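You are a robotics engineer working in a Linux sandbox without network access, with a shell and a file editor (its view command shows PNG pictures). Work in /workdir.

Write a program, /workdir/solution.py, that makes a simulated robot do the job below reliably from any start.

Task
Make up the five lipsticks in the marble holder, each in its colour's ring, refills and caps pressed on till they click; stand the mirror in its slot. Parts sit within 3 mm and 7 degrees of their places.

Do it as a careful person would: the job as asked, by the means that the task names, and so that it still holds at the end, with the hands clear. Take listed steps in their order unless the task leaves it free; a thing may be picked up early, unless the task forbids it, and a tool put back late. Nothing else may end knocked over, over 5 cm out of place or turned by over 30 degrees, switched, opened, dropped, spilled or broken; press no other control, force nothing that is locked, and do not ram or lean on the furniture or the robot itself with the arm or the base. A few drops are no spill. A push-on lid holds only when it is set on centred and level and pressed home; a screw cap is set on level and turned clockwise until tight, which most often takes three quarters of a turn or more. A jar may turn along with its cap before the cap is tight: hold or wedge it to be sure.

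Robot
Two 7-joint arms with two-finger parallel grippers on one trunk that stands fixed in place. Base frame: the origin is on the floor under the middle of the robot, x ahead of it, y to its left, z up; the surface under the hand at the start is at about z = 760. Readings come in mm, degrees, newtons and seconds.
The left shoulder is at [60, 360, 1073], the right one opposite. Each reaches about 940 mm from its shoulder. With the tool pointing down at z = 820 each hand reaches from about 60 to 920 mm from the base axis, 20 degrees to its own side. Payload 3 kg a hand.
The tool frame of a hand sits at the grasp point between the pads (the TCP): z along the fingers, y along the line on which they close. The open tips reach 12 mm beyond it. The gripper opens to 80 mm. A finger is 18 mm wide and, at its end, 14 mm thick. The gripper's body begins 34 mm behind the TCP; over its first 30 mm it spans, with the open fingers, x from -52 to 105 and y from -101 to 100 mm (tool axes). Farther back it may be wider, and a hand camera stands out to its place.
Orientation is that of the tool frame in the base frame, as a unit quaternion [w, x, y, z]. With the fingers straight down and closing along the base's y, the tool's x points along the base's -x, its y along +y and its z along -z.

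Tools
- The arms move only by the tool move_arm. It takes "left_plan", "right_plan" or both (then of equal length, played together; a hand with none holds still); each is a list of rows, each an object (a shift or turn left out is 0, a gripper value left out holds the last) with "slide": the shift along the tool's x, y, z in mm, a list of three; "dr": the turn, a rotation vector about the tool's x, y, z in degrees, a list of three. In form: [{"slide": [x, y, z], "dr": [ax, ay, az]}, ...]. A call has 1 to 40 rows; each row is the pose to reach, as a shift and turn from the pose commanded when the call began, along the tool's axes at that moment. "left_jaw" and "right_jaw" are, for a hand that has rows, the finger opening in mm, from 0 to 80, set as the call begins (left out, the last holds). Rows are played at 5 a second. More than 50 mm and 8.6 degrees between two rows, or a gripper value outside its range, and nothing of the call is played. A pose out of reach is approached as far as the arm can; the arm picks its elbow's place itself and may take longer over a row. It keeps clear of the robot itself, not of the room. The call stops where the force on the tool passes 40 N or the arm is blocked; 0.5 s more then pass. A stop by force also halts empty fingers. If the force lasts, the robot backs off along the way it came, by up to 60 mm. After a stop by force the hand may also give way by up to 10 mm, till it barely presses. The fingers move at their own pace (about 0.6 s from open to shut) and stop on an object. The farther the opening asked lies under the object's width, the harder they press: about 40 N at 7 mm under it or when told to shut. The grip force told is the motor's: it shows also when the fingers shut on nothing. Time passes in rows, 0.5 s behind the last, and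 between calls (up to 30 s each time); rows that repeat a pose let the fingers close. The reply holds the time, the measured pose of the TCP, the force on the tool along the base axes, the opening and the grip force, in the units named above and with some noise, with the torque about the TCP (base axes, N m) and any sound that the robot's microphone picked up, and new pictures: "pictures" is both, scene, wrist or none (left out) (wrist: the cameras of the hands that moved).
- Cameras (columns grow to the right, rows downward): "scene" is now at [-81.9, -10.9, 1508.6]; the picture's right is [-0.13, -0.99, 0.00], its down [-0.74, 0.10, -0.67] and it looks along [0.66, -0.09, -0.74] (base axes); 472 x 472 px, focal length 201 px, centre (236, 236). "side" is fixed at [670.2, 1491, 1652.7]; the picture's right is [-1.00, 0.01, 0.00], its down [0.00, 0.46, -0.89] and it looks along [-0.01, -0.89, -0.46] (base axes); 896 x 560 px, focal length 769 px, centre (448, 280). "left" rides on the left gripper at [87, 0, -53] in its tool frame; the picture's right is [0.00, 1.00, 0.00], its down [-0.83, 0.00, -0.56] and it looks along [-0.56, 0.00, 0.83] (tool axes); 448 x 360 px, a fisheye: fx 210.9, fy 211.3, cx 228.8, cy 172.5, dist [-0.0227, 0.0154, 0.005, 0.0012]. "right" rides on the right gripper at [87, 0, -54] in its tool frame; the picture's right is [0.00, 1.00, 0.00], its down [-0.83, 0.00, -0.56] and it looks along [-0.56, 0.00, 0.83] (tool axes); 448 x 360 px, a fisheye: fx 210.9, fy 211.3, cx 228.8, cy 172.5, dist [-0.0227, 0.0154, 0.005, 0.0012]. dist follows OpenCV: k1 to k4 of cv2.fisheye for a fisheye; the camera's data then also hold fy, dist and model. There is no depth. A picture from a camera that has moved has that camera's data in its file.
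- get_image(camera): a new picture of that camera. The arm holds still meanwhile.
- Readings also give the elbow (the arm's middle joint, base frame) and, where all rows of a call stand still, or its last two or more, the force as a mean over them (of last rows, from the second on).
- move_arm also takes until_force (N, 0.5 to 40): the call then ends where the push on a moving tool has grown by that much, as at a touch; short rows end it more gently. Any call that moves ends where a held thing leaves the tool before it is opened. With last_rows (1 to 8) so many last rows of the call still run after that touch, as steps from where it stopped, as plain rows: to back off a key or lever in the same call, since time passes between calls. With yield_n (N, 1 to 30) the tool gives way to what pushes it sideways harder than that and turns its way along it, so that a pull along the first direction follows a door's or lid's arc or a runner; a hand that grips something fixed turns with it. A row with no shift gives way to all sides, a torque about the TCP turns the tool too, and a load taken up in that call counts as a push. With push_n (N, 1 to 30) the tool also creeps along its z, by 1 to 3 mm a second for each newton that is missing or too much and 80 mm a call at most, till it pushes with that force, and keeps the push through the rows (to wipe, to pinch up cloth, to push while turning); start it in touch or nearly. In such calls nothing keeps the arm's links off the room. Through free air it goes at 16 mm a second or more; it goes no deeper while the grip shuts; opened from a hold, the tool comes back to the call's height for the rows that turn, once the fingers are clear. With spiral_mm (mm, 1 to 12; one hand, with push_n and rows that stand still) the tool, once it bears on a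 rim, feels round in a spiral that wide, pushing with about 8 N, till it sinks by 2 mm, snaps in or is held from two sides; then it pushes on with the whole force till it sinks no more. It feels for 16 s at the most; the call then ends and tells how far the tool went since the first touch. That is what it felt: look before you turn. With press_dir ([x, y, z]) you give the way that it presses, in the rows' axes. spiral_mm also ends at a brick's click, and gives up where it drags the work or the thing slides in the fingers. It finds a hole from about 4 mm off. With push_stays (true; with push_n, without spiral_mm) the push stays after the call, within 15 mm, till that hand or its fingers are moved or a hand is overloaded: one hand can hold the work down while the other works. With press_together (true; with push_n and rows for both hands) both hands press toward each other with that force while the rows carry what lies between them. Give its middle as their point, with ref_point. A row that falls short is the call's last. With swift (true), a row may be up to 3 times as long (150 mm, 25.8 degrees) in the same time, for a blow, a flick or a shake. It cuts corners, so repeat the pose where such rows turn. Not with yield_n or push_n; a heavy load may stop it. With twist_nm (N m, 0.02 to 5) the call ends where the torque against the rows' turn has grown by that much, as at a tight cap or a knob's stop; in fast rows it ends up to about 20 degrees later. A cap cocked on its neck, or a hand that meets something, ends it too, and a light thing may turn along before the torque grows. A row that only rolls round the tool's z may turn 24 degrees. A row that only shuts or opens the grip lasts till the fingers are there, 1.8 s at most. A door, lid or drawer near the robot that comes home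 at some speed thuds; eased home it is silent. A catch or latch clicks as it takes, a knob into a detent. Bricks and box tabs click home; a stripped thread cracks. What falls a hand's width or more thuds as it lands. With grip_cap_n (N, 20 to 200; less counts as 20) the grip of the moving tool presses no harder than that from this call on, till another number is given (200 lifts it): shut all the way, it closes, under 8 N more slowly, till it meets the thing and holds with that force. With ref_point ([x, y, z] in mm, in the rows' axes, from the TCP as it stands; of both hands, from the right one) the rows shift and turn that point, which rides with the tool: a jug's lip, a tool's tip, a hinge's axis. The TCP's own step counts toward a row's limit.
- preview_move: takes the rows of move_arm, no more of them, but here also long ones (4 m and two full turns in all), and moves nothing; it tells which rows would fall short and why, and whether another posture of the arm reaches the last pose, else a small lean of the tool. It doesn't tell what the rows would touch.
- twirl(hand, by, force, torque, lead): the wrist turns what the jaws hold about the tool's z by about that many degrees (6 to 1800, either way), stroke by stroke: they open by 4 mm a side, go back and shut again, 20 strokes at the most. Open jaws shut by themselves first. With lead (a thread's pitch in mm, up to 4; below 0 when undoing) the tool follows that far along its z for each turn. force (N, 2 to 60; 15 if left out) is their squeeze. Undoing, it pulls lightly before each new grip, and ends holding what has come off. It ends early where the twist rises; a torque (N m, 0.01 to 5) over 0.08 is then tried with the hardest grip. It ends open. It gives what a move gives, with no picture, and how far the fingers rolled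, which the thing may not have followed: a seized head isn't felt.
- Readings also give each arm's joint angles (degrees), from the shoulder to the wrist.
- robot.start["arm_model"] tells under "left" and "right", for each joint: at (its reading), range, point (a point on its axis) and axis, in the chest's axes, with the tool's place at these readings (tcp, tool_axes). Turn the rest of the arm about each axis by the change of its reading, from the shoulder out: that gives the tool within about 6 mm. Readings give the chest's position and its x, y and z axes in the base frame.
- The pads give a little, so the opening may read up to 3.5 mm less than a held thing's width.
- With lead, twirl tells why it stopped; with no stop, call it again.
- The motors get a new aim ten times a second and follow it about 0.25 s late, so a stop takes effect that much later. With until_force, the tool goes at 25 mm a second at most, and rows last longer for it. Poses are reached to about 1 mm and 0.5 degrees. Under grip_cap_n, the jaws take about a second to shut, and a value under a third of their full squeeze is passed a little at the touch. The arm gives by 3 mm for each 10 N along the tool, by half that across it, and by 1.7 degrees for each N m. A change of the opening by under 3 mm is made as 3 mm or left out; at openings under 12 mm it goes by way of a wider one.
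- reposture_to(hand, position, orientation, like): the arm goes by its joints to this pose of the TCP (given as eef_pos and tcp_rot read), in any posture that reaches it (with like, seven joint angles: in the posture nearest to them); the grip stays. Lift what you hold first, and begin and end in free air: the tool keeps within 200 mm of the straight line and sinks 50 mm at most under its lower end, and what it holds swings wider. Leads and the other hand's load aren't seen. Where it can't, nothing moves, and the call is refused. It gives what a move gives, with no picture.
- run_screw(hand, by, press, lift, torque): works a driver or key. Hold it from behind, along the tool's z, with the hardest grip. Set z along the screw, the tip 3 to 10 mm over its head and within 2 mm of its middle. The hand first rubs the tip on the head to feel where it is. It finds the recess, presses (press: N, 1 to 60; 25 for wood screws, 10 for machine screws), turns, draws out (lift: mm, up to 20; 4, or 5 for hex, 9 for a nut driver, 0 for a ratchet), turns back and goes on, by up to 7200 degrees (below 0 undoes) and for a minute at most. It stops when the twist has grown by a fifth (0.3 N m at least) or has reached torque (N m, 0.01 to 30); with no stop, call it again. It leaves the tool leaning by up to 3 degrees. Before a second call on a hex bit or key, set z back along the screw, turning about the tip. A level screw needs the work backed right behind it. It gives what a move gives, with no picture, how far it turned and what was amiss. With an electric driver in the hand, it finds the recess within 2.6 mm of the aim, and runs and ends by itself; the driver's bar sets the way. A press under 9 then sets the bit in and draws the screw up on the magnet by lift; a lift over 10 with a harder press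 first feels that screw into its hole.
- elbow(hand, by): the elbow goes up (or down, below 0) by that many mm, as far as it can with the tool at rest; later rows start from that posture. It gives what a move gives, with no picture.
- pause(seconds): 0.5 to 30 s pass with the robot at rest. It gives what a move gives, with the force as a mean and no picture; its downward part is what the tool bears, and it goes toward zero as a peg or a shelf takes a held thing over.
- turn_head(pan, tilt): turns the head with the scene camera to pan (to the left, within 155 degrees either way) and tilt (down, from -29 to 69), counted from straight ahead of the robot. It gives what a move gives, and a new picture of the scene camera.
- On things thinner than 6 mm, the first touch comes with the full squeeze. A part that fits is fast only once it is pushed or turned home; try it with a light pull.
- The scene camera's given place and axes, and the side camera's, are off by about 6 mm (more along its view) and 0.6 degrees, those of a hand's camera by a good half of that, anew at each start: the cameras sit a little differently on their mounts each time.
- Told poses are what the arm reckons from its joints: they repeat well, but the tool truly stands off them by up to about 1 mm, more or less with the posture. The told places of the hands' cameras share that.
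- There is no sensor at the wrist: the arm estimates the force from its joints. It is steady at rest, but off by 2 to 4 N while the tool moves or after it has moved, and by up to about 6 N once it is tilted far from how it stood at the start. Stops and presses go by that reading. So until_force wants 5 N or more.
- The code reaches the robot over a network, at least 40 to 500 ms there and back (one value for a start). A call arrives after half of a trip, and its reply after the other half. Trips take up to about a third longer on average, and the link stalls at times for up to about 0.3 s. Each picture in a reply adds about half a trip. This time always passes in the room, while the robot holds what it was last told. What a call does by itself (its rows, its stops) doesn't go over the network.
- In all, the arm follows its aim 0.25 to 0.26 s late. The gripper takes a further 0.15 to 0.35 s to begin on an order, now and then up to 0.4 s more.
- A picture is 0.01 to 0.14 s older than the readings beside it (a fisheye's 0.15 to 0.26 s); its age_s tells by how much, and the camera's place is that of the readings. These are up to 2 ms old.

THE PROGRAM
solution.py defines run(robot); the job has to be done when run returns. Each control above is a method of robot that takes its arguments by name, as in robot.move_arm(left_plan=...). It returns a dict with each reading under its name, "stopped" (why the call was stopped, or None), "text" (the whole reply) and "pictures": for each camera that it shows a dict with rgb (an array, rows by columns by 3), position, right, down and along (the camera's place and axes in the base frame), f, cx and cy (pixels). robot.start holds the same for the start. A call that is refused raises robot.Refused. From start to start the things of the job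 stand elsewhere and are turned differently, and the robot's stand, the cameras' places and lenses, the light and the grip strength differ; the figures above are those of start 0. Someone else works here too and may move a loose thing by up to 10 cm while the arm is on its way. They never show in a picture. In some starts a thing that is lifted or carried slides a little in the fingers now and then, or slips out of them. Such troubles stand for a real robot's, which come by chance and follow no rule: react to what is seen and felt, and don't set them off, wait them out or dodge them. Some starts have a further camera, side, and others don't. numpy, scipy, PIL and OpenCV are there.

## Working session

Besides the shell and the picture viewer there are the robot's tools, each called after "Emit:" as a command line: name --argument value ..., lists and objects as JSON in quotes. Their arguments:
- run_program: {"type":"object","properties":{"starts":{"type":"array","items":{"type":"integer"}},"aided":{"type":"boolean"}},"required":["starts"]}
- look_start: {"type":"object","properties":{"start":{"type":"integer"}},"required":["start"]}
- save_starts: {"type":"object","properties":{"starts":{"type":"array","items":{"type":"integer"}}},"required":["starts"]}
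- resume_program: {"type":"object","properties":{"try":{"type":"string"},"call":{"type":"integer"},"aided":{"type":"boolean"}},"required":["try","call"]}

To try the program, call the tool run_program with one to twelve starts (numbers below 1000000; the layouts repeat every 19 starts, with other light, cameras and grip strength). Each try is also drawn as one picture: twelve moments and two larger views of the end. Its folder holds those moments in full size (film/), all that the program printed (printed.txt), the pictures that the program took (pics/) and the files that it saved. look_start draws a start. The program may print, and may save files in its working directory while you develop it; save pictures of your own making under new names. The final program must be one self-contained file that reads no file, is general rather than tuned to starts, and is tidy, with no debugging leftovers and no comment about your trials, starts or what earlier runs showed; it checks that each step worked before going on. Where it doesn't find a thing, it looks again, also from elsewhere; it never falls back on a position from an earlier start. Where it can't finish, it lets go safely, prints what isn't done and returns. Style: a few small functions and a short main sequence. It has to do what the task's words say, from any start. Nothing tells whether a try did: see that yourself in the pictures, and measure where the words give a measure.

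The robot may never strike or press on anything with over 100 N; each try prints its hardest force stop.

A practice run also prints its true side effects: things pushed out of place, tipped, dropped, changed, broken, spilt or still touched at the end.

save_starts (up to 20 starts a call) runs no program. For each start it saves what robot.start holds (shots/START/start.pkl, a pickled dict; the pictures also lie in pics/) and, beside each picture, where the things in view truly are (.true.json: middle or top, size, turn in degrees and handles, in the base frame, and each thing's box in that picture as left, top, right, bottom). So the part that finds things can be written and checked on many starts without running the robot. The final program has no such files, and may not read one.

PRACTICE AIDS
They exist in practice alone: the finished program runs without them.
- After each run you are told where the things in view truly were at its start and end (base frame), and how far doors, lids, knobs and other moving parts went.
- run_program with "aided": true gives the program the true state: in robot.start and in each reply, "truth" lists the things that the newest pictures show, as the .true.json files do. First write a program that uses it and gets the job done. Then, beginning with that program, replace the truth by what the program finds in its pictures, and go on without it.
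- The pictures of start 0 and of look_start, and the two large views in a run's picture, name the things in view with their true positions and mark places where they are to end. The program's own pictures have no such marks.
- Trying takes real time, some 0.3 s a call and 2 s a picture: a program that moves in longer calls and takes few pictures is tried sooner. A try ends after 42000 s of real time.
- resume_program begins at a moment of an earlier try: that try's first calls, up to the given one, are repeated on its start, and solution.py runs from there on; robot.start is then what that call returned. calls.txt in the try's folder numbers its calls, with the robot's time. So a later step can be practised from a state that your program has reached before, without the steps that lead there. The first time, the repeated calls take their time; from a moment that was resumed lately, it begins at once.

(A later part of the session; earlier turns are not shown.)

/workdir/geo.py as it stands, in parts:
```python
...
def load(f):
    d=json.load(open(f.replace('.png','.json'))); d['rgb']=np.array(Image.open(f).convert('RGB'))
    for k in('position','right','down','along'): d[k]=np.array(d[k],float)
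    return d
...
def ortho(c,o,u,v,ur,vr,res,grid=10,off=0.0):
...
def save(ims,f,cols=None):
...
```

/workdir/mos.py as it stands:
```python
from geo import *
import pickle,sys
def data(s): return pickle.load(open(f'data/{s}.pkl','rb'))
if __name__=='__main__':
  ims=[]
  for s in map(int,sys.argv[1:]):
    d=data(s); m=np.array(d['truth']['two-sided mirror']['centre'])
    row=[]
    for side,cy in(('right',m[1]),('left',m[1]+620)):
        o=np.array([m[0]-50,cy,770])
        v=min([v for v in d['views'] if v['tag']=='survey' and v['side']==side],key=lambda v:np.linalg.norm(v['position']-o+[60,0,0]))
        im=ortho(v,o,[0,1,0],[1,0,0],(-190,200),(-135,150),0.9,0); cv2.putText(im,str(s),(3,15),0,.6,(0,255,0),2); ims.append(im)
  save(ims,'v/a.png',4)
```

View /workdir/v/a.png

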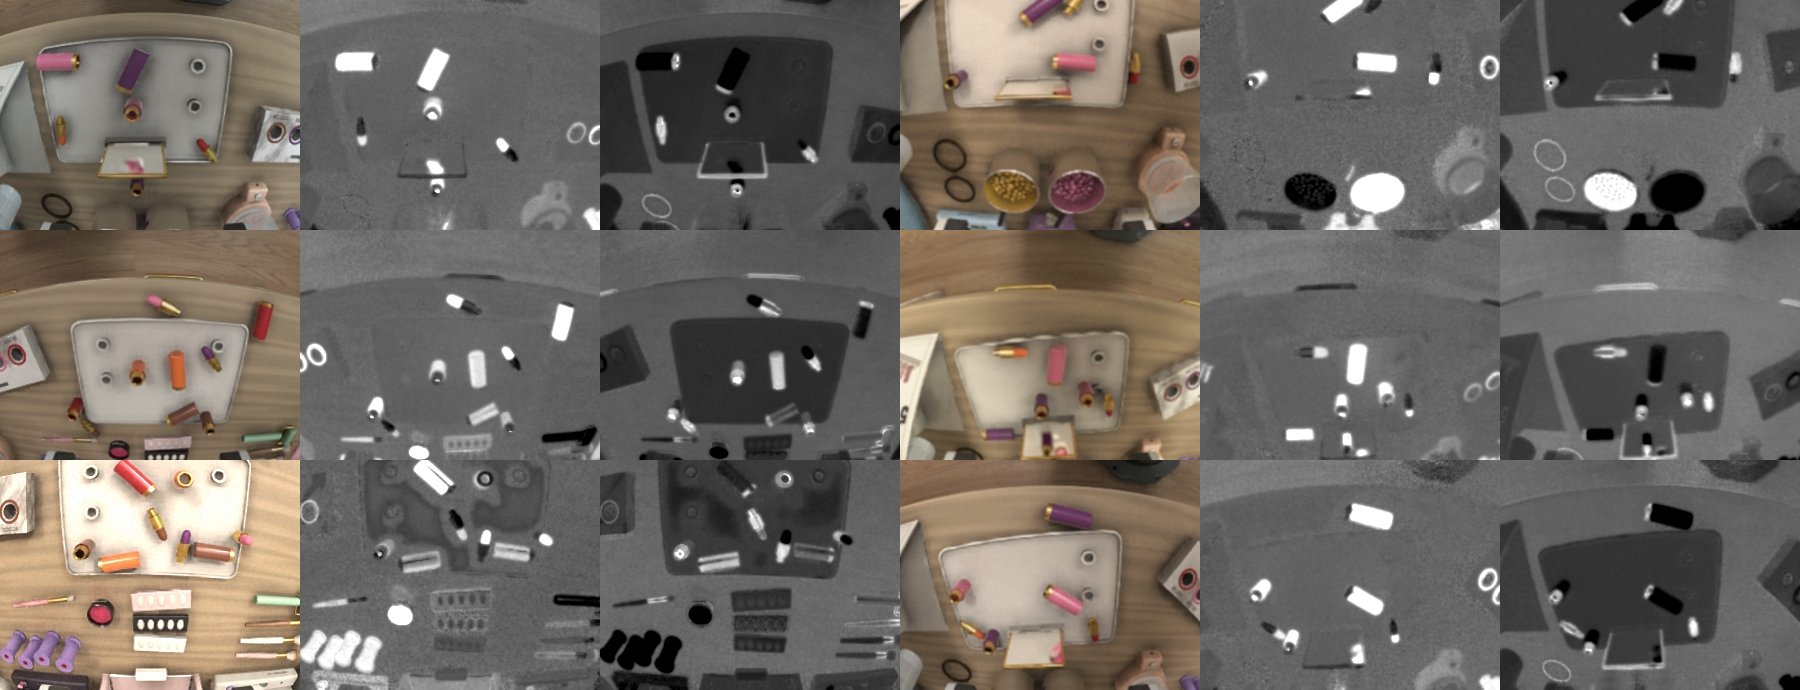

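```bash
mkdir -p /workdir/src && cd /workdir && cat > src/a_base.py <<'E'
"""Make up five lipsticks in the marble holder and stand the mirror in its slot.

Everything is found with the two wrist cameras, which are first calibrated on the
holder's rings. Standing parts go straight to the holder. A lying part is lifted by
its lower end and passed to the other hand, which takes it along its axis.
Lengths are in mm, angles in degrees, forces in N; a part's axis points from its
lower to its upper end.
"""
import itertools
from dataclasses import dataclass, replace

import cv2
import numpy as np
from scipy import ndimage
from scipy.optimize import least_squares, linear_sum_assignment
from scipy.spatial.transform import Rotation

UP = np.array([0.0, 0.0, 1.0])
TABLE, TRAY_FLOOR, TRAY_RIM, HOLE_FLOOR, HOLDER_TOP = 760.0, 765.0, 771.5, 768.0, 786.0

# In the order of the rings, with log(R/G) and log(B/G) of each paint.
COLOURS = {"red": (0.90, 0.05), "pink": (0.55, 0.23), "orange": (0.56, -0.41),
           "purple": (0.48, 0.50), "brown": (0.34, -0.18)}
# Each kind of part as a stack of cylinders: from, to, radius, is gold.
PROFILES = {"case": [(0, 30, 11, False), (30, 41, 8.25, True)],
            "refill": [(0, 9, 5.25, True), (9, 28, 8.2, True), (28, 43, 6, False), (43, 46, 4, False)],
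            "cap": [(0, 5, 11, True), (5, 54, 11, False)]}
RING_PITCH, RING_ROW, SLOT_ROW = 44.0, -10.0, 30.5


# ---------------------------------------------------------------- geometry

def unit(v):
    v = np.asarray(v, float)
    return v / (np.linalg.norm(v, axis=-1, keepdims=True) + 1e-12)


def heading(angle):
    """The level unit vector at this angle from the base's x."""
    a = np.radians(angle)
    return np.stack([np.cos(a), np.sin(a), np.zeros_like(a)], -1)


def bearing(v):
    return np.degrees(np.arctan2(v[1], v[0]))


def turn(vector):
    return Rotation.from_rotvec(vector, degrees=True).as_matrix()


def at_height(point, z):
    return np.array([point[0], point[1], z], float)


def ramp(x, low, high):
    return np.clip((x - low) / (high - low), 0, 1)


def grid(*ranges):
    return np.stack(np.meshgrid(*ranges, indexing="ij"), -1)


def place(pose, local):
    """Points of a level thing's own frame in the base frame; pose is x, y, angle (or rows of them)."""
    pose, local = np.asarray(pose, float)[..., None, :], np.asarray(local, float)
    along, across = heading(pose[..., 2]), heading(pose[..., 2] + 90)
    return pose * [1, 1, 0] + local[..., :1] * along + local[..., 1:2] * across + local[..., 2:] * UP


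def refine(score, start, spread, rounds=10, count=40):
    """Climb score, which rates rows of parameters, by the cross-entropy method."""
    rng = np.random.default_rng(0)
    best, shape = np.array(start, float), np.diag(np.asarray(spread, float))
    for _ in range(rounds):
        draws = rng.standard_normal((count // 2, len(best)))
        draws = np.vstack([draws, -draws])
        elite = draws[np.argsort(-score(best + draws @ shape))[:count // 5]]
        best = best + elite.mean(0) @ shape
        shape = np.linalg.cholesky(0.25 * np.eye(len(best)) + 0.6 * elite.T @ elite / len(elite)).T @ shape
    return best, float(score(best[None])[0])
E
cat > src/b_view.py <<'E'


# ---------------------------------------------------------------- pictures

class Eye:
    """What is learnt about one wrist camera: how it sits on its mount and how it sees colours."""

    def __init__(self):
        self.mount = np.zeros(6)
        self.white = np.zeros(2)
        self.wood = -0.16
        self.paints = {colour: np.array(chroma) for colour, chroma in COLOURS.items()}
        self.rays = None

    def pixel_rays(self, picture):
        if self.rays is None:
            rows, columns = np.indices(picture["rgb"].shape[:2])
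            x, y = (columns - picture["cx"]) / picture["f"], (rows - picture["cy"]) / picture["fy"]
            angle = radius = np.hypot(x, y) + 1e-9
            for _ in range(8):
                angle = radius / fisheye_gain(angle, picture["dist"])
            self.rays = np.dstack([x * np.sin(angle) / radius, y * np.sin(angle) / radius, np.cos(angle)])
        return self.rays


def fisheye_gain(angle, k):
    a = angle * angle
    return 1 + a * (k[0] + a * (k[1] + a * (k[2] + a * k[3])))


class View:
    """One wrist picture: its camera, and maps from 0 to 1 of what each pixel looks like."""

    def __init__(self, picture, eye, opening):
        self.picture, self.eye, self.maps = picture, eye, {}
        self.aim(eye.mount)
        logs = np.log(cv2.GaussianBlur(picture["rgb"].astype(np.float32), (0, 0), 0.7) + 4)
        self.light = logs.mean(2)
        self.chroma = logs[..., [0, 2]] - logs[..., [1]] - eye.white.astype(np.float32)
        # Nil on marble, tray and wood alike, high on every paint and below nil on gold.
        self.tint = self.chroma[..., 0] + 0.6 * self.chroma[..., 1]
        self.tint -= np.median(self.tint[40:220:3, 110:340:3])
        self.valid = self.clear_of_hand(opening)

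    def aim(self, mount):
        told = np.array([self.picture[k] for k in ("right", "down", "along")], float)
        self.origin = np.array(self.picture["position"], float) + mount[:3] @ told
        self.axes = turn(mount[3:]) @ told

    def clear_of_hand(self, opening):
        """The pixels that show neither the lens's rim nor the hand itself."""
        rays = self.eye.pixel_rays(self.picture)
        back, side, ahead = rays @ [0, 0.83, 0.56], abs(rays[..., 0]), rays @ [0, -0.56, 0.83]
        finger = (ahead < 0.9 * back) & (side * 78 > (opening / 2 - 4) * back) & (side * 78 < (opening / 2 + 34) * back)
        return ((rays[..., 2] > 0.48) & (ahead > 0.3 * back) & ~finger).astype(np.float32)

    def project(self, points):
        q = (points - self.origin) @ self.axes.T
        radius = np.hypot(q[..., 0], q[..., 1]) + 1e-9
        angle = np.minimum(np.arctan2(radius, q[..., 2]), 1.5)
        scale = angle * fisheye_gain(angle, self.picture["dist"]) / radius
        return (self.picture["f"] * scale * q[..., 0] + self.picture["cx"],
                self.picture["fy"] * scale * q[..., 1] + self.picture["cy"])

    def sample(self, image, points):
        """The image's values where these points show; nil outside it."""
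        x, y = (a.reshape(-1, a.shape[-1]).astype(np.float32) for a in self.project(points))
        return cv2.remap(image, x, y, cv2.INTER_LINEAR).reshape(points.shape[:-1] + image.shape[2:])

    def looks(self, name):
        """The map for a paint's colour, for 'gold' or for 'grey'."""
        if name not in self.maps:
            yellow = self.eye.wood - self.chroma[..., 1]
            if name == "grey":
                found = ramp(yellow / self.eye.wood, 0.2, 0.8) * ramp(abs(self.tint), 0.2, 0.1)
            elif name == "gold":
                found = ramp(yellow - 0.5 * self.tint, 0.04, 0.22) * ramp(self.tint, 0.2, 0.05)
            else:
                u, v = self.eye.paints[name]
                found = ramp(self.tint / (u + 0.6 * v), 0.2, 0.55) * ramp(abs(self.hue() - bearing((u, v))), 24, 13)
            self.maps[name] = cv2.morphologyEx(found.astype(np.float32), cv2.MORPH_CLOSE, np.ones((3, 3)))
        return self.maps[name]

    def hue(self):
        """The hue of the paint at or beside each pixel."""
        if "hue" not in self.maps:
            mean = cv2.GaussianBlur(self.chroma * np.maximum(self.tint, 0)[..., None] ** 3, (0, 0), 1.5)
            self.maps["hue"] = np.degrees(np.arctan2(mean[..., 1], mean[..., 0]))
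        return self.maps["hue"]
E
cat > src/c_holder.py <<'E'


# ---------------------------------------------------------------- the holder

RINGS = np.array([[(i - 2) * RING_PITCH, RING_ROW, HOLDER_TOP] for i in range(5)])
CIRCLE = heading(np.arange(0, 360, 10.0))


def ring_score(view, colour, centres):
    """How well a ring of this colour shows around each of these centres, up to 1."""
    def circle(image, radius):
        return view.sample(image, centres[..., None, :] + radius * CIRCLE)
    paint = view.looks(colour) * view.valid
    return (circle(paint, 16.8) - circle(paint, 19.2)).mean(-1) / 2 + \
        (circle(paint, 15.7) - circle(paint, 21.5)).mean(-1) / 2


def search_holder(views):
    """The holder's pose anywhere in front of the robot, and how well its rings show there."""
    cells = grid(np.arange(280, 860, 2.0), np.arange(-340, 300, 2.0), [HOLDER_TOP])[:, :, 0]
    radius = np.linalg.norm(grid(*[np.arange(-24, 25, 2.0)] * 2), axis=-1)
    ring, around = abs(radius - 15.7) < 2.5, abs(radius - 22) < 2
    kernel = ring / ring.sum() - around / around.sum()
    maps = [np.max([cv2.filter2D(v.sample(v.looks(colour) * v.valid, cells), -1, kernel) for v in views], 0)
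            for colour in COLOURS]
    best = (-1, None)
    for angle in range(0, 360, 2):
        shifts = np.round(place([0, 0, angle], RINGS)[:, :2] / 2).astype(int)
        total = sum(np.roll(np.minimum(m, 0.6), -shift, (0, 1)) for m, shift in zip(maps, shifts)) / 3
        cell = np.unravel_index(total.argmax(), total.shape)
        best = max(best, (total[cell], [*cells[cell][:2], angle]), key=lambda b: b[0])
    return np.array(best[1]), best[0]


def sight_rings(view, holder, reach):
    """The rings that show in a view: their numbers and the points at which they seem to lie."""
    seen = {}
    for i, (colour, centre) in enumerate(zip(COLOURS, place(holder, RINGS))):
        if view.sample(view.valid, centre + 20 * CIRCLE).min() > 0.5:
            tries = centre + grid(*[np.arange(-reach, reach + 0.1, 1.5)] * 2, [0]).reshape(-1, 3)
            point, score = refine(lambda points: ring_score(view, colour, points * [1, 1, 0] + HOLDER_TOP * UP),
                                  tries[ring_score(view, colour, tries).argmax()], [0.8, 0.8, 1], 7, 30)
            if score > 0.35:
                seen[i] = at_height(point, HOLDER_TOP)
    return seen


def learn_colours(eye, views, holder):
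    """Take white from the marble, and the wood's and the paints' colours as this camera sees them."""
    def chroma(points):
        found = [v.sample(v.chroma, points)[v.sample(v.valid, points) > 0.9] for v in views]
        return np.median(np.vstack(found), 0)
    white = chroma(place(holder, grid(np.arange(-105, 106, 5.0), [14, 18, 22], [HOLDER_TOP]).reshape(-1, 3)))
    wood = chroma(place(holder, grid(np.arange(-110, 111, 5.0), [-75, 75], [TABLE]).reshape(-1, 3)))
    eye.wood = min(wood[1] - white[1], -0.08)
    for colour, centre in zip(COLOURS, place(holder, RINGS)):
        eye.paints[colour] = chroma(centre + 15.7 * CIRCLE) - white
    eye.white = eye.white + white


def calibrate(eye, views, holder):
    """Fit the camera's mount to rings seen from several sides. Gives the holder's pose and the misfit."""
    sights = [(view, i, np.array(view.project(point))) for view in views
              for i, point in sight_rings(view, holder, 9).items()]
    if len(sights) < 10:
        return holder, np.inf

    def errors(x):
        for view in views:
            view.aim(x[:6])
        rings = place(x[6:], RINGS)
        return np.concatenate([view.project(rings[i]) - pixel for view, i, pixel in sights]
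                              + [x[:6] / [15, 15, 15, 2, 2, 2]])
    fit = least_squares(errors, [*eye.mount, *holder], loss="soft_l1", f_scale=0.4)
    eye.mount = fit.x[:6]
    return fit.x[6:], np.sqrt(np.mean(errors(fit.x) ** 2))
E
cat > build.sh <<'E'
#!/bin/sh
cd /workdir && cat src/*.py > sol.py
E
chmod +x build.sh && ./build.sh && cat > t_cal.py <<'E'
from sol import *
from mos import data
import time,pickle
out={}
for s in range(19):
    d=data(s); h=d['truth']['lipstick holder']; tr=np.array([*h['centre'][:2],h['yaw']])
    for side in('left','right'):
        t=time.time(); eye=Eye(); P=[v for v in d['views'] if v['side']==side and v['tag']=='cal']
        V=[View(p,eye,p['opening']) for p in P]
        H,sc=search_holder(V[:1]); t1=time.time()-t
        H1,m1=calibrate(eye,V,H); learn_colours(eye,V[1:],H1)
        V=[View(p,eye,p['opening']) for p in P]
        H2,m=calibrate(eye,V,H1); e=H2-tr; e[2]=(e[2]+180)%360-180
        out[s,side]=(eye.mount,eye.white,eye.wood,eye.paints,H2)
        print(s,side[0],'%.2f'%sc,e.round(1),'%.2f %.2f'%(m1,m),eye.mount.round(1),round(eye.wood,2),[int(bearing(c)) for c in eye.paints.values()],np.round([c[0]+.6*c[1] for c in eye.paints.values()],2),'%.1f %.1f'%(t1,time.time()-t))
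pickle.dump(out,open('data/cal.pkl','wb'))
E
python3 t_cal.py
```

```text
0 l 0.60 [ 0.1  0.8 -0.5] 0.15 0.17 [ 1.4  0.7  3.4 -0.1 -0.2 -0. ] -0.14 [0, 20, -31, 44, -19] [0.76 0.64 0.37 0.65 0.23] 0.2 0.6
0 r 0.60 [ 11.1  16.7 179.3] 0.21 0.18 [-0.9 -1.1 -4.4 -0.5 -0.4 -0.3] -0.13 [-19, 46, -33, 22, 0] [0.21 0.64 0.34 0.64 0.85] 0.2 0.5
1 l 0.91 [ 0.2  1.2 -0.5] 0.20 0.17 [-3.   1.5 -2.8 -0.  -0.1 -0.1] -0.16 [5, 22, -33, 46, -23] [0.81 0.6  0.33 0.65 0.2 ] 0.2 0.5
1 r 1.00 [ 0.4 -0.7 -0.3] 0.13 0.13 [ 0.9 -2.2 -0.9  0.3 -0.2 -0.1] -0.16 [3, 22, -35, 45, -26] [0.85 0.63 0.34 0.82 0.25] 0.2 0.5
2 l 1.00 [-0.2 -0.6 -0.1] 0.16 0.15 [-0.5 -0.6  1.1 -0.1 -0.3 -0.2] -0.17 [3, 21, -36, 45, -18] [1.01 0.65 0.34 0.84 0.25] 0.2 0.5
2 r 0.96 [ 0.8  0.5 -0. ] 0.34 0.18 [-1.6 -1.3  7.5 -0.2 -0.1 -0.1] -0.16 [1, 21, -33, 46, -19] [0.82 0.63 0.34 0.72 0.25] 0.2 0.5
3 l 0.98 [-0.8  0.2 -0.6] 0.22 0.22 [ 0.7 -0.6 -0.8  0.1 -0.2 -0.2] -0.16 [1, 21, -35, 44, -25] [0.87 0.65 0.34 0.76 0.24] 0.2 0.5
3 r 0.59 [-0.8 -0.7 -0.3] 0.23 0.23 [ 1.9  0.3  0.1  0.3 -0.   0. ] -0.15 [0, 19, -30, 42, -23] [0.76 0.61 0.34 0.47 0.19] 0.2 0.5
4 l 0.84 [ 0.9  0.2 -0.4] 0.12 0.12 [ 2.7 -0.   1.6  0.1 -0.1 -0. ] -0.17 [0, 20, -37, 44, -28] [0.86 0.65 0.32 0.85 0.24] 0.2 0.5
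4 r 0.67 [0.7 0.3 0.2] 0.20 0.16 [-1.3  4.7 -1.   0.3 -0.4 -0.3] -0.16 [0, 21, -33, 44, -25] [0.8  0.63 0.33 0.57 0.19] 0.2 0.5
5 l 0.78 [ 0.   0.9 -0.6] 0.14 0.13 [ 1.7  2.1 -5.   0.1 -0.1 -0. ] -0.17 [2, 21, -37, 43, -30] [0.86 0.67 0.31 0.76 0.25] 0.2 0.5
5 r 0.86 [ 0.7  0.6 -0.4] 0.11 0.11 [ 1.3  0.8  2.   0.2 -0.4 -0.2] -0.16 [4, 22, -36, 42, -28] [0.84 0.67 0.32 0.67 0.23] 0.2 0.4
6 l 1.00 [ 0.9  0.4 -0.5] 0.19 0.18 [ 2.8 -0.9  7.1  0.2  0.4  0.4] -0.16 [4, 22, -37, 42, -28] [1.01 0.7  0.35 0.76 0.24] 0.2 0.5
6 r 0.85 [ 1.2  1.1 -0.3] 0.22 0.22 [ 1.2  4.2 -0.5 -0.4 -0.2 -0.2] -0.16 [2, 21, -34, 42, -26] [0.85 0.64 0.35 0.74 0.25] 0.2 0.5
7 l 0.96 [-0.7 -0.6 -0.1] 0.19 0.17 [ 4.2 -2.1  1.8  0.2  0.1  0.2] -0.16 [4, 22, -34, 45, -24] [0.86 0.63 0.33 0.63 0.2 ] 0.2 0.5
7 r 0.99 [-0.8  0.2  0.1] 0.17 0.18 [ 2.8 -0.4  6.2  0.7 -0.   0.2] -0.17 [3, 22, -35, 45, -24] [0.83 0.62 0.33 0.79 0.24] 0.2 0.4
8 l 0.97 [ 1.3 -1.3 -0.1] 0.14 0.14 [ 0.5  1.3  5.9  0.1 -0.1 -0. ] -0.15 [2, 21, -34, 44, -25] [0.94 0.67 0.36 0.77 0.25] 0.2 0.5
8 r 0.77 [-0.4  0.2  0.2] 0.14 0.13 [-1.8  4.  -2.6  0.2 -0.1 -0.1] -0.16 [0, 20, -36, 44, -25] [0.88 0.68 0.33 0.71 0.23] 0.2 0.5
9 l 0.98 [-1.6  0.   0.4] 0.21 0.20 [ 1.1 -1.4 -7.5 -0.2 -0.1 -0. ] -0.17 [3, 23, -35, 43, -26] [0.92 0.65 0.34 0.69 0.23] 0.2 0.4
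9 r 0.84 [-0.6  1.2  0.6] 0.53 0.18 [  1.3  -0.2 -12.8   0.2  -0.3  -0.2] -0.16 [3, 22, -34, 43, -25] [0.81 0.63 0.35 0.71 0.23] 0.2 0.5
10 l 0.66 [-0.2 -0.8 -1. ] 0.18 0.16 [-0.1  1.1  2.4  0.1 -0.  -0. ] -0.16 [3, 21, -34, 42, -26] [0.87 0.65 0.36 0.68 0.23] 0.2 0.5
10 r 0.77 [-1.3 -0.2 -0. ] 0.15 0.15 [-3.5  0.3  4.8  0.5 -0.1 -0.1] -0.15 [2, 21, -33, 42, -25] [0.78 0.64 0.36 0.74 0.25] 0.2 0.5
11 l 0.96 [-0.1  1.3  0.6] 0.22 0.21 [ 1.5  1.7 -1.  -0.3  0.3  0.3] -0.16 [2, 22, -32, 46, -21] [0.8  0.6  0.34 0.66 0.24] 0.2 0.5
11 r 1.00 [-0.2 -0.1  0.3] 0.15 0.14 [ 0.6  1.5 -1.2 -0.4 -0.4 -0.2] -0.16 [3, 22, -35, 45, -25] [0.98 0.67 0.34 0.69 0.22] 0.2 0.6
12 l 0.70 [ 0.3  0.1 -0.9] 0.19 0.20 [-0.1  3.  -0.4  0.1 -0.   0. ] -0.19 [1, 21, -37, 40, -29] [0.92 0.64 0.31 0.67 0.24] 0.2 0.6
12 r 0.70 [-0.3 -0.4 -0.7] 0.19 0.17 [-1.4 -1.7 -1.3  0.  -0.  -0.1] -0.17 [3, 22, -32, 43, -27] [0.65 0.57 0.33 0.57 0.23] 0.2 0.5
13 l 0.71 [ 0.4  0.8 -0.5] 0.22 0.16 [ 0.8  0.3 -5.8  0.2 -0.2 -0.1] -0.18 [2, 21, -36, 43, -28] [0.75 0.64 0.3  0.65 0.23] 0.2 0.6
13 r 0.65 [ 2.   0.2 -0.1] 0.12 0.15 [ 1.1  1.4  2.1 -0.  -0.   0. ] -0.18 [1, 22, -36, 42, -29] [0.72 0.62 0.3  0.64 0.22] 0.2 0.6
14 l 0.94 [-0.6 -0.8  0.3] 0.20 0.18 [-0.  -2.6  5.6  0.3  0.2  0.1] -0.16 [2, 24, -41, 44, -25] [0.98 0.61 0.25 0.84 0.26] 0.2 0.6
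14 r 0.88 [-1.1  0.1  0.1] 0.21 0.17 [-0.1  0.9 -7.3  0.2 -0.1 -0. ] -0.16 [3, 22, -33, 43, -25] [0.82 0.61 0.32 0.6  0.19] 0.2 0.6
15 l 0.94 [-0.6  0.5  0.1] 0.16 0.15 [ 1.7 -4.  -2.5 -0.1 -0.   0. ] -0.17 [2, 21, -33, 44, -25] [0.81 0.61 0.34 0.68 0.25] 0.2 0.6
15 r 1.00 [ 1.   0.3 -0.3] 0.14 0.14 [-3.9  0.9  0.8 -0.1  0.2 -0. ] -0.16 [3, 23, -37, 45, -26] [1.04 0.67 0.32 0.85 0.24] 0.2 0.5
16 l 0.89 [-0.6 -0.  -0.6] 0.38 0.22 [-1.2 -2.2  7.8 -0.3  0.1  0.1] -0.17 [3, 23, -38, 44, -28] [1.01 0.68 0.32 0.8  0.23] 0.2 0.5
16 r 0.98 [-0.6 -0.2 -0.5] 0.14 0.13 [ 2.3  2.3 -0.3  0.3 -0.3 -0.1] -0.17 [2, 22, -34, 42, -25] [0.84 0.63 0.34 0.7  0.24] 0.2 0.5
17 l 0.75 [ 0.5  0.2 -0.3] 0.20 0.20 [-1.1  0.2  5.2 -0.2 -0.2 -0.2] -0.16 [2, 22, -36, 44, -28] [0.93 0.67 0.34 0.76 0.26] 0.2 0.6
17 r 0.78 [ 1.3  0.1 -0.4] 0.18 0.16 [-1.1 -2.8 -0.3  0.3  0.2  0.1] -0.16 [2, 20, -33, 42, -27] [0.85 0.65 0.34 0.53 0.19] 0.2 0.6
18 l 0.78 [-1.2  0.7 -0.5] 0.16 0.16 [ 2.1 -2.1 -0.2  0.4 -0.1  0. ] -0.17 [0, 21, -32, 43, -24] [0.75 0.6  0.35 0.61 0.22] 0.2 0.6
18 r 0.80 [-0.2 -0.8 -0.4] 0.18 0.17 [ 1.2  1.5 -0.8 -0.1  0.2  0.2] -0.16 [0, 20, -35, 44, -25] [0.89 0.66 0.34 0.7  0.23] 0.2 0.6
```

```bash
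cd /workdir && python3 - <<'E'
import re
s=open('src/b_view.py').read()
s=s.replace("""        self.white = np.zeros(2)
        self.wood = -0.16
        self.paints = {colour: np.array(chroma) for colour, chroma in COLOURS.items()}
""","""        self.white = None
""")
s=s.replace("""        self.chroma = logs[..., [0, 2]] - logs[..., [1]] - eye.white.astype(np.float32)
""","""        self.chroma = logs[..., [0, 2]] - logs[..., [1]]
        self.white = np.median(self.chroma[MIDDLE], (0, 1)) - WOOD if eye.white is None else eye.white
        self.chroma -= self.white
""")
s=s.replace("self.tint[40:220:3, 110:340:3]","self.tint[MIDDLE]")
s=s.replace("yellow = self.eye.wood - self.chroma","yellow = WOOD[1] - self.chroma").replace("yellow / self.eye.wood","yellow / WOOD[1]")
s=s.replace("self.eye.paints[name]","COLOURS[name]")
s=s.replace("class Eye:","MIDDLE = np.s_[40:220:3, 110:340:3]\n\n\nclass Eye:")
s=s.replace("how it sees colours","how it sees white")
open('src/b_view.py','w').write(s)
s=open('src/a_base.py').read()
s=s.replace('''COLOURS = {"red": (0.90, 0.05), "pink": (0.55, 0.23), "orange": (0.56, -0.41),
           "purple": (0.48, 0.50), "brown": (0.34, -0.18)}''','''COLOURS = {"red": (0.85, 0.03), "pink": (0.53, 0.21), "orange": (0.57, -0.39),
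           "purple": (0.45, 0.44), "brown": (0.33, -0.16)}
WOOD = (0.11, -0.165)''')
open('src/a_base.py','w').write(s)
s=open('src/c_holder.py').read()
i=s.index('def learn_colours'); j=s.index('def calibrate')
s=s[:i]+'''def marble_white(views, holder):
    marble = place(holder, grid(np.arange(-105, 106, 5.0), [14, 18, 22], [HOLDER_TOP]).reshape(-1, 3))
    return np.median(np.vstack([v.white + v.sample(v.chroma, marble)[v.sample(v.valid, marble) > 0.9]
                                for v in views]), 0)


'''+s[j:]
open('src/c_holder.py','w').write(s)
E
./build.sh && cat > t_cal.py <<'E'
from sol import *
from mos import data
import time,pickle
out={}; E=[]
for s in range(19):
    d=data(s); h=d['truth']['lipstick holder']; tr=np.array([*h['centre'][:2],h['yaw']])
    for side in('left','right'):
        t=time.time(); eye=Eye(); P=[v for v in d['views'] if v['side']==side and v['tag']=='cal']
        V=[View(p,eye,p['opening']) for p in P]
        H,sc=search_holder(V[:1]); t1=time.time()-t
        H1,m1=calibrate(eye,V,H); eye.white=marble_white(V[1:],H1); w0=V[0].white
        V=[View(p,eye,p['opening']) for p in P]
        H2,m=calibrate(eye,V,H1); e=H2-tr; e[2]=(e[2]+180)%360-180
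        out[s,side]=(eye.mount,eye.white,H2)
        sights=[(view,i,np.array(view.project(point))) for view in V for i,point in sight_rings(view,H2,3).items()]
        f0=P[0]['f'],P[0]['fy']
        def errors(x):
            for v in V: v.aim(x[:6]); v.picture['f'],v.picture['fy']=f0[0]*(1+x[9]/100),f0[1]*(1+x[9]/100)
            rings=place(x[6:9],RINGS)
            return np.concatenate([v.project(rings[i])-px for v,i,px in sights]+[x[:6]/[15,15,15,2,2,2]])
        f=least_squares(errors,[*eye.mount,*H2,0]); e2=f.x[6:9]-tr
        E.append([*e[:2],*e2[:2],m,np.sqrt(np.mean(f.fun**2)),f.x[9],eye.mount[2],f.x[2],sc,*(w0-eye.white)])
E=np.array(E); print(E.mean(0).round(2)); print(E.std(0).round(2)); print(E.min(0).round(2)); print(E.max(0).round(2))
pickle.dump(out,open('data/cal.pkl','wb'))
E
python3 t_cal.py; python3 - <<'E'
from sol import *
from mos import *
cal=pickle.load(open('data/cal.pkl','rb'))
ims=[]
for s in (0,2,8):
    d=data(s); m=d['truth']['two-sided mirror']; c=np.array(m['centre']); u=heading(m['yaw']+0.)
    for side,cy in(('right',c[1]),('left',c[1]+620)):
        eye=Eye(); eye.mount,eye.white,_=cal[s,side]
        o=np.array([c[0]-70,cy,771.5])
        p=min([v for v in d['views'] if v['tag']=='survey' and v['side']==side],key=lambda v:np.linalg.norm(v['position']-o+[0,0,0]))
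        v=View(p,eye,80); p=dict(p,position=v.origin,right=v.axes[0],down=v.axes[1],along=v.axes[2])
        if side=='right' or s==2: ims.append(ortho(p,o,-u,heading(m['yaw']+90.),(-150,150),(-110,120),0.33,20))
save(ims,'v/a.png',2)
E
```

```text
[ 0.01  0.12 -0.01  0.12  0.17  0.16 -0.5   0.15  1.15  0.98 -0.    0.01]
[0.81 0.62 0.81 0.62 0.03 0.03 0.42 4.4  4.07 0.03 0.   0.01]
[-1.580e+00 -1.270e+00 -1.610e+00 -1.280e+00  1.100e-01  1.100e-01
 -1.720e+00 -1.274e+01 -1.123e+01  8.600e-01 -1.000e-02 -2.000e-02]
[1.99 1.27 1.99 1.23 0.23 0.22 0.29 7.85 9.3  1.   0.01 0.03]
```

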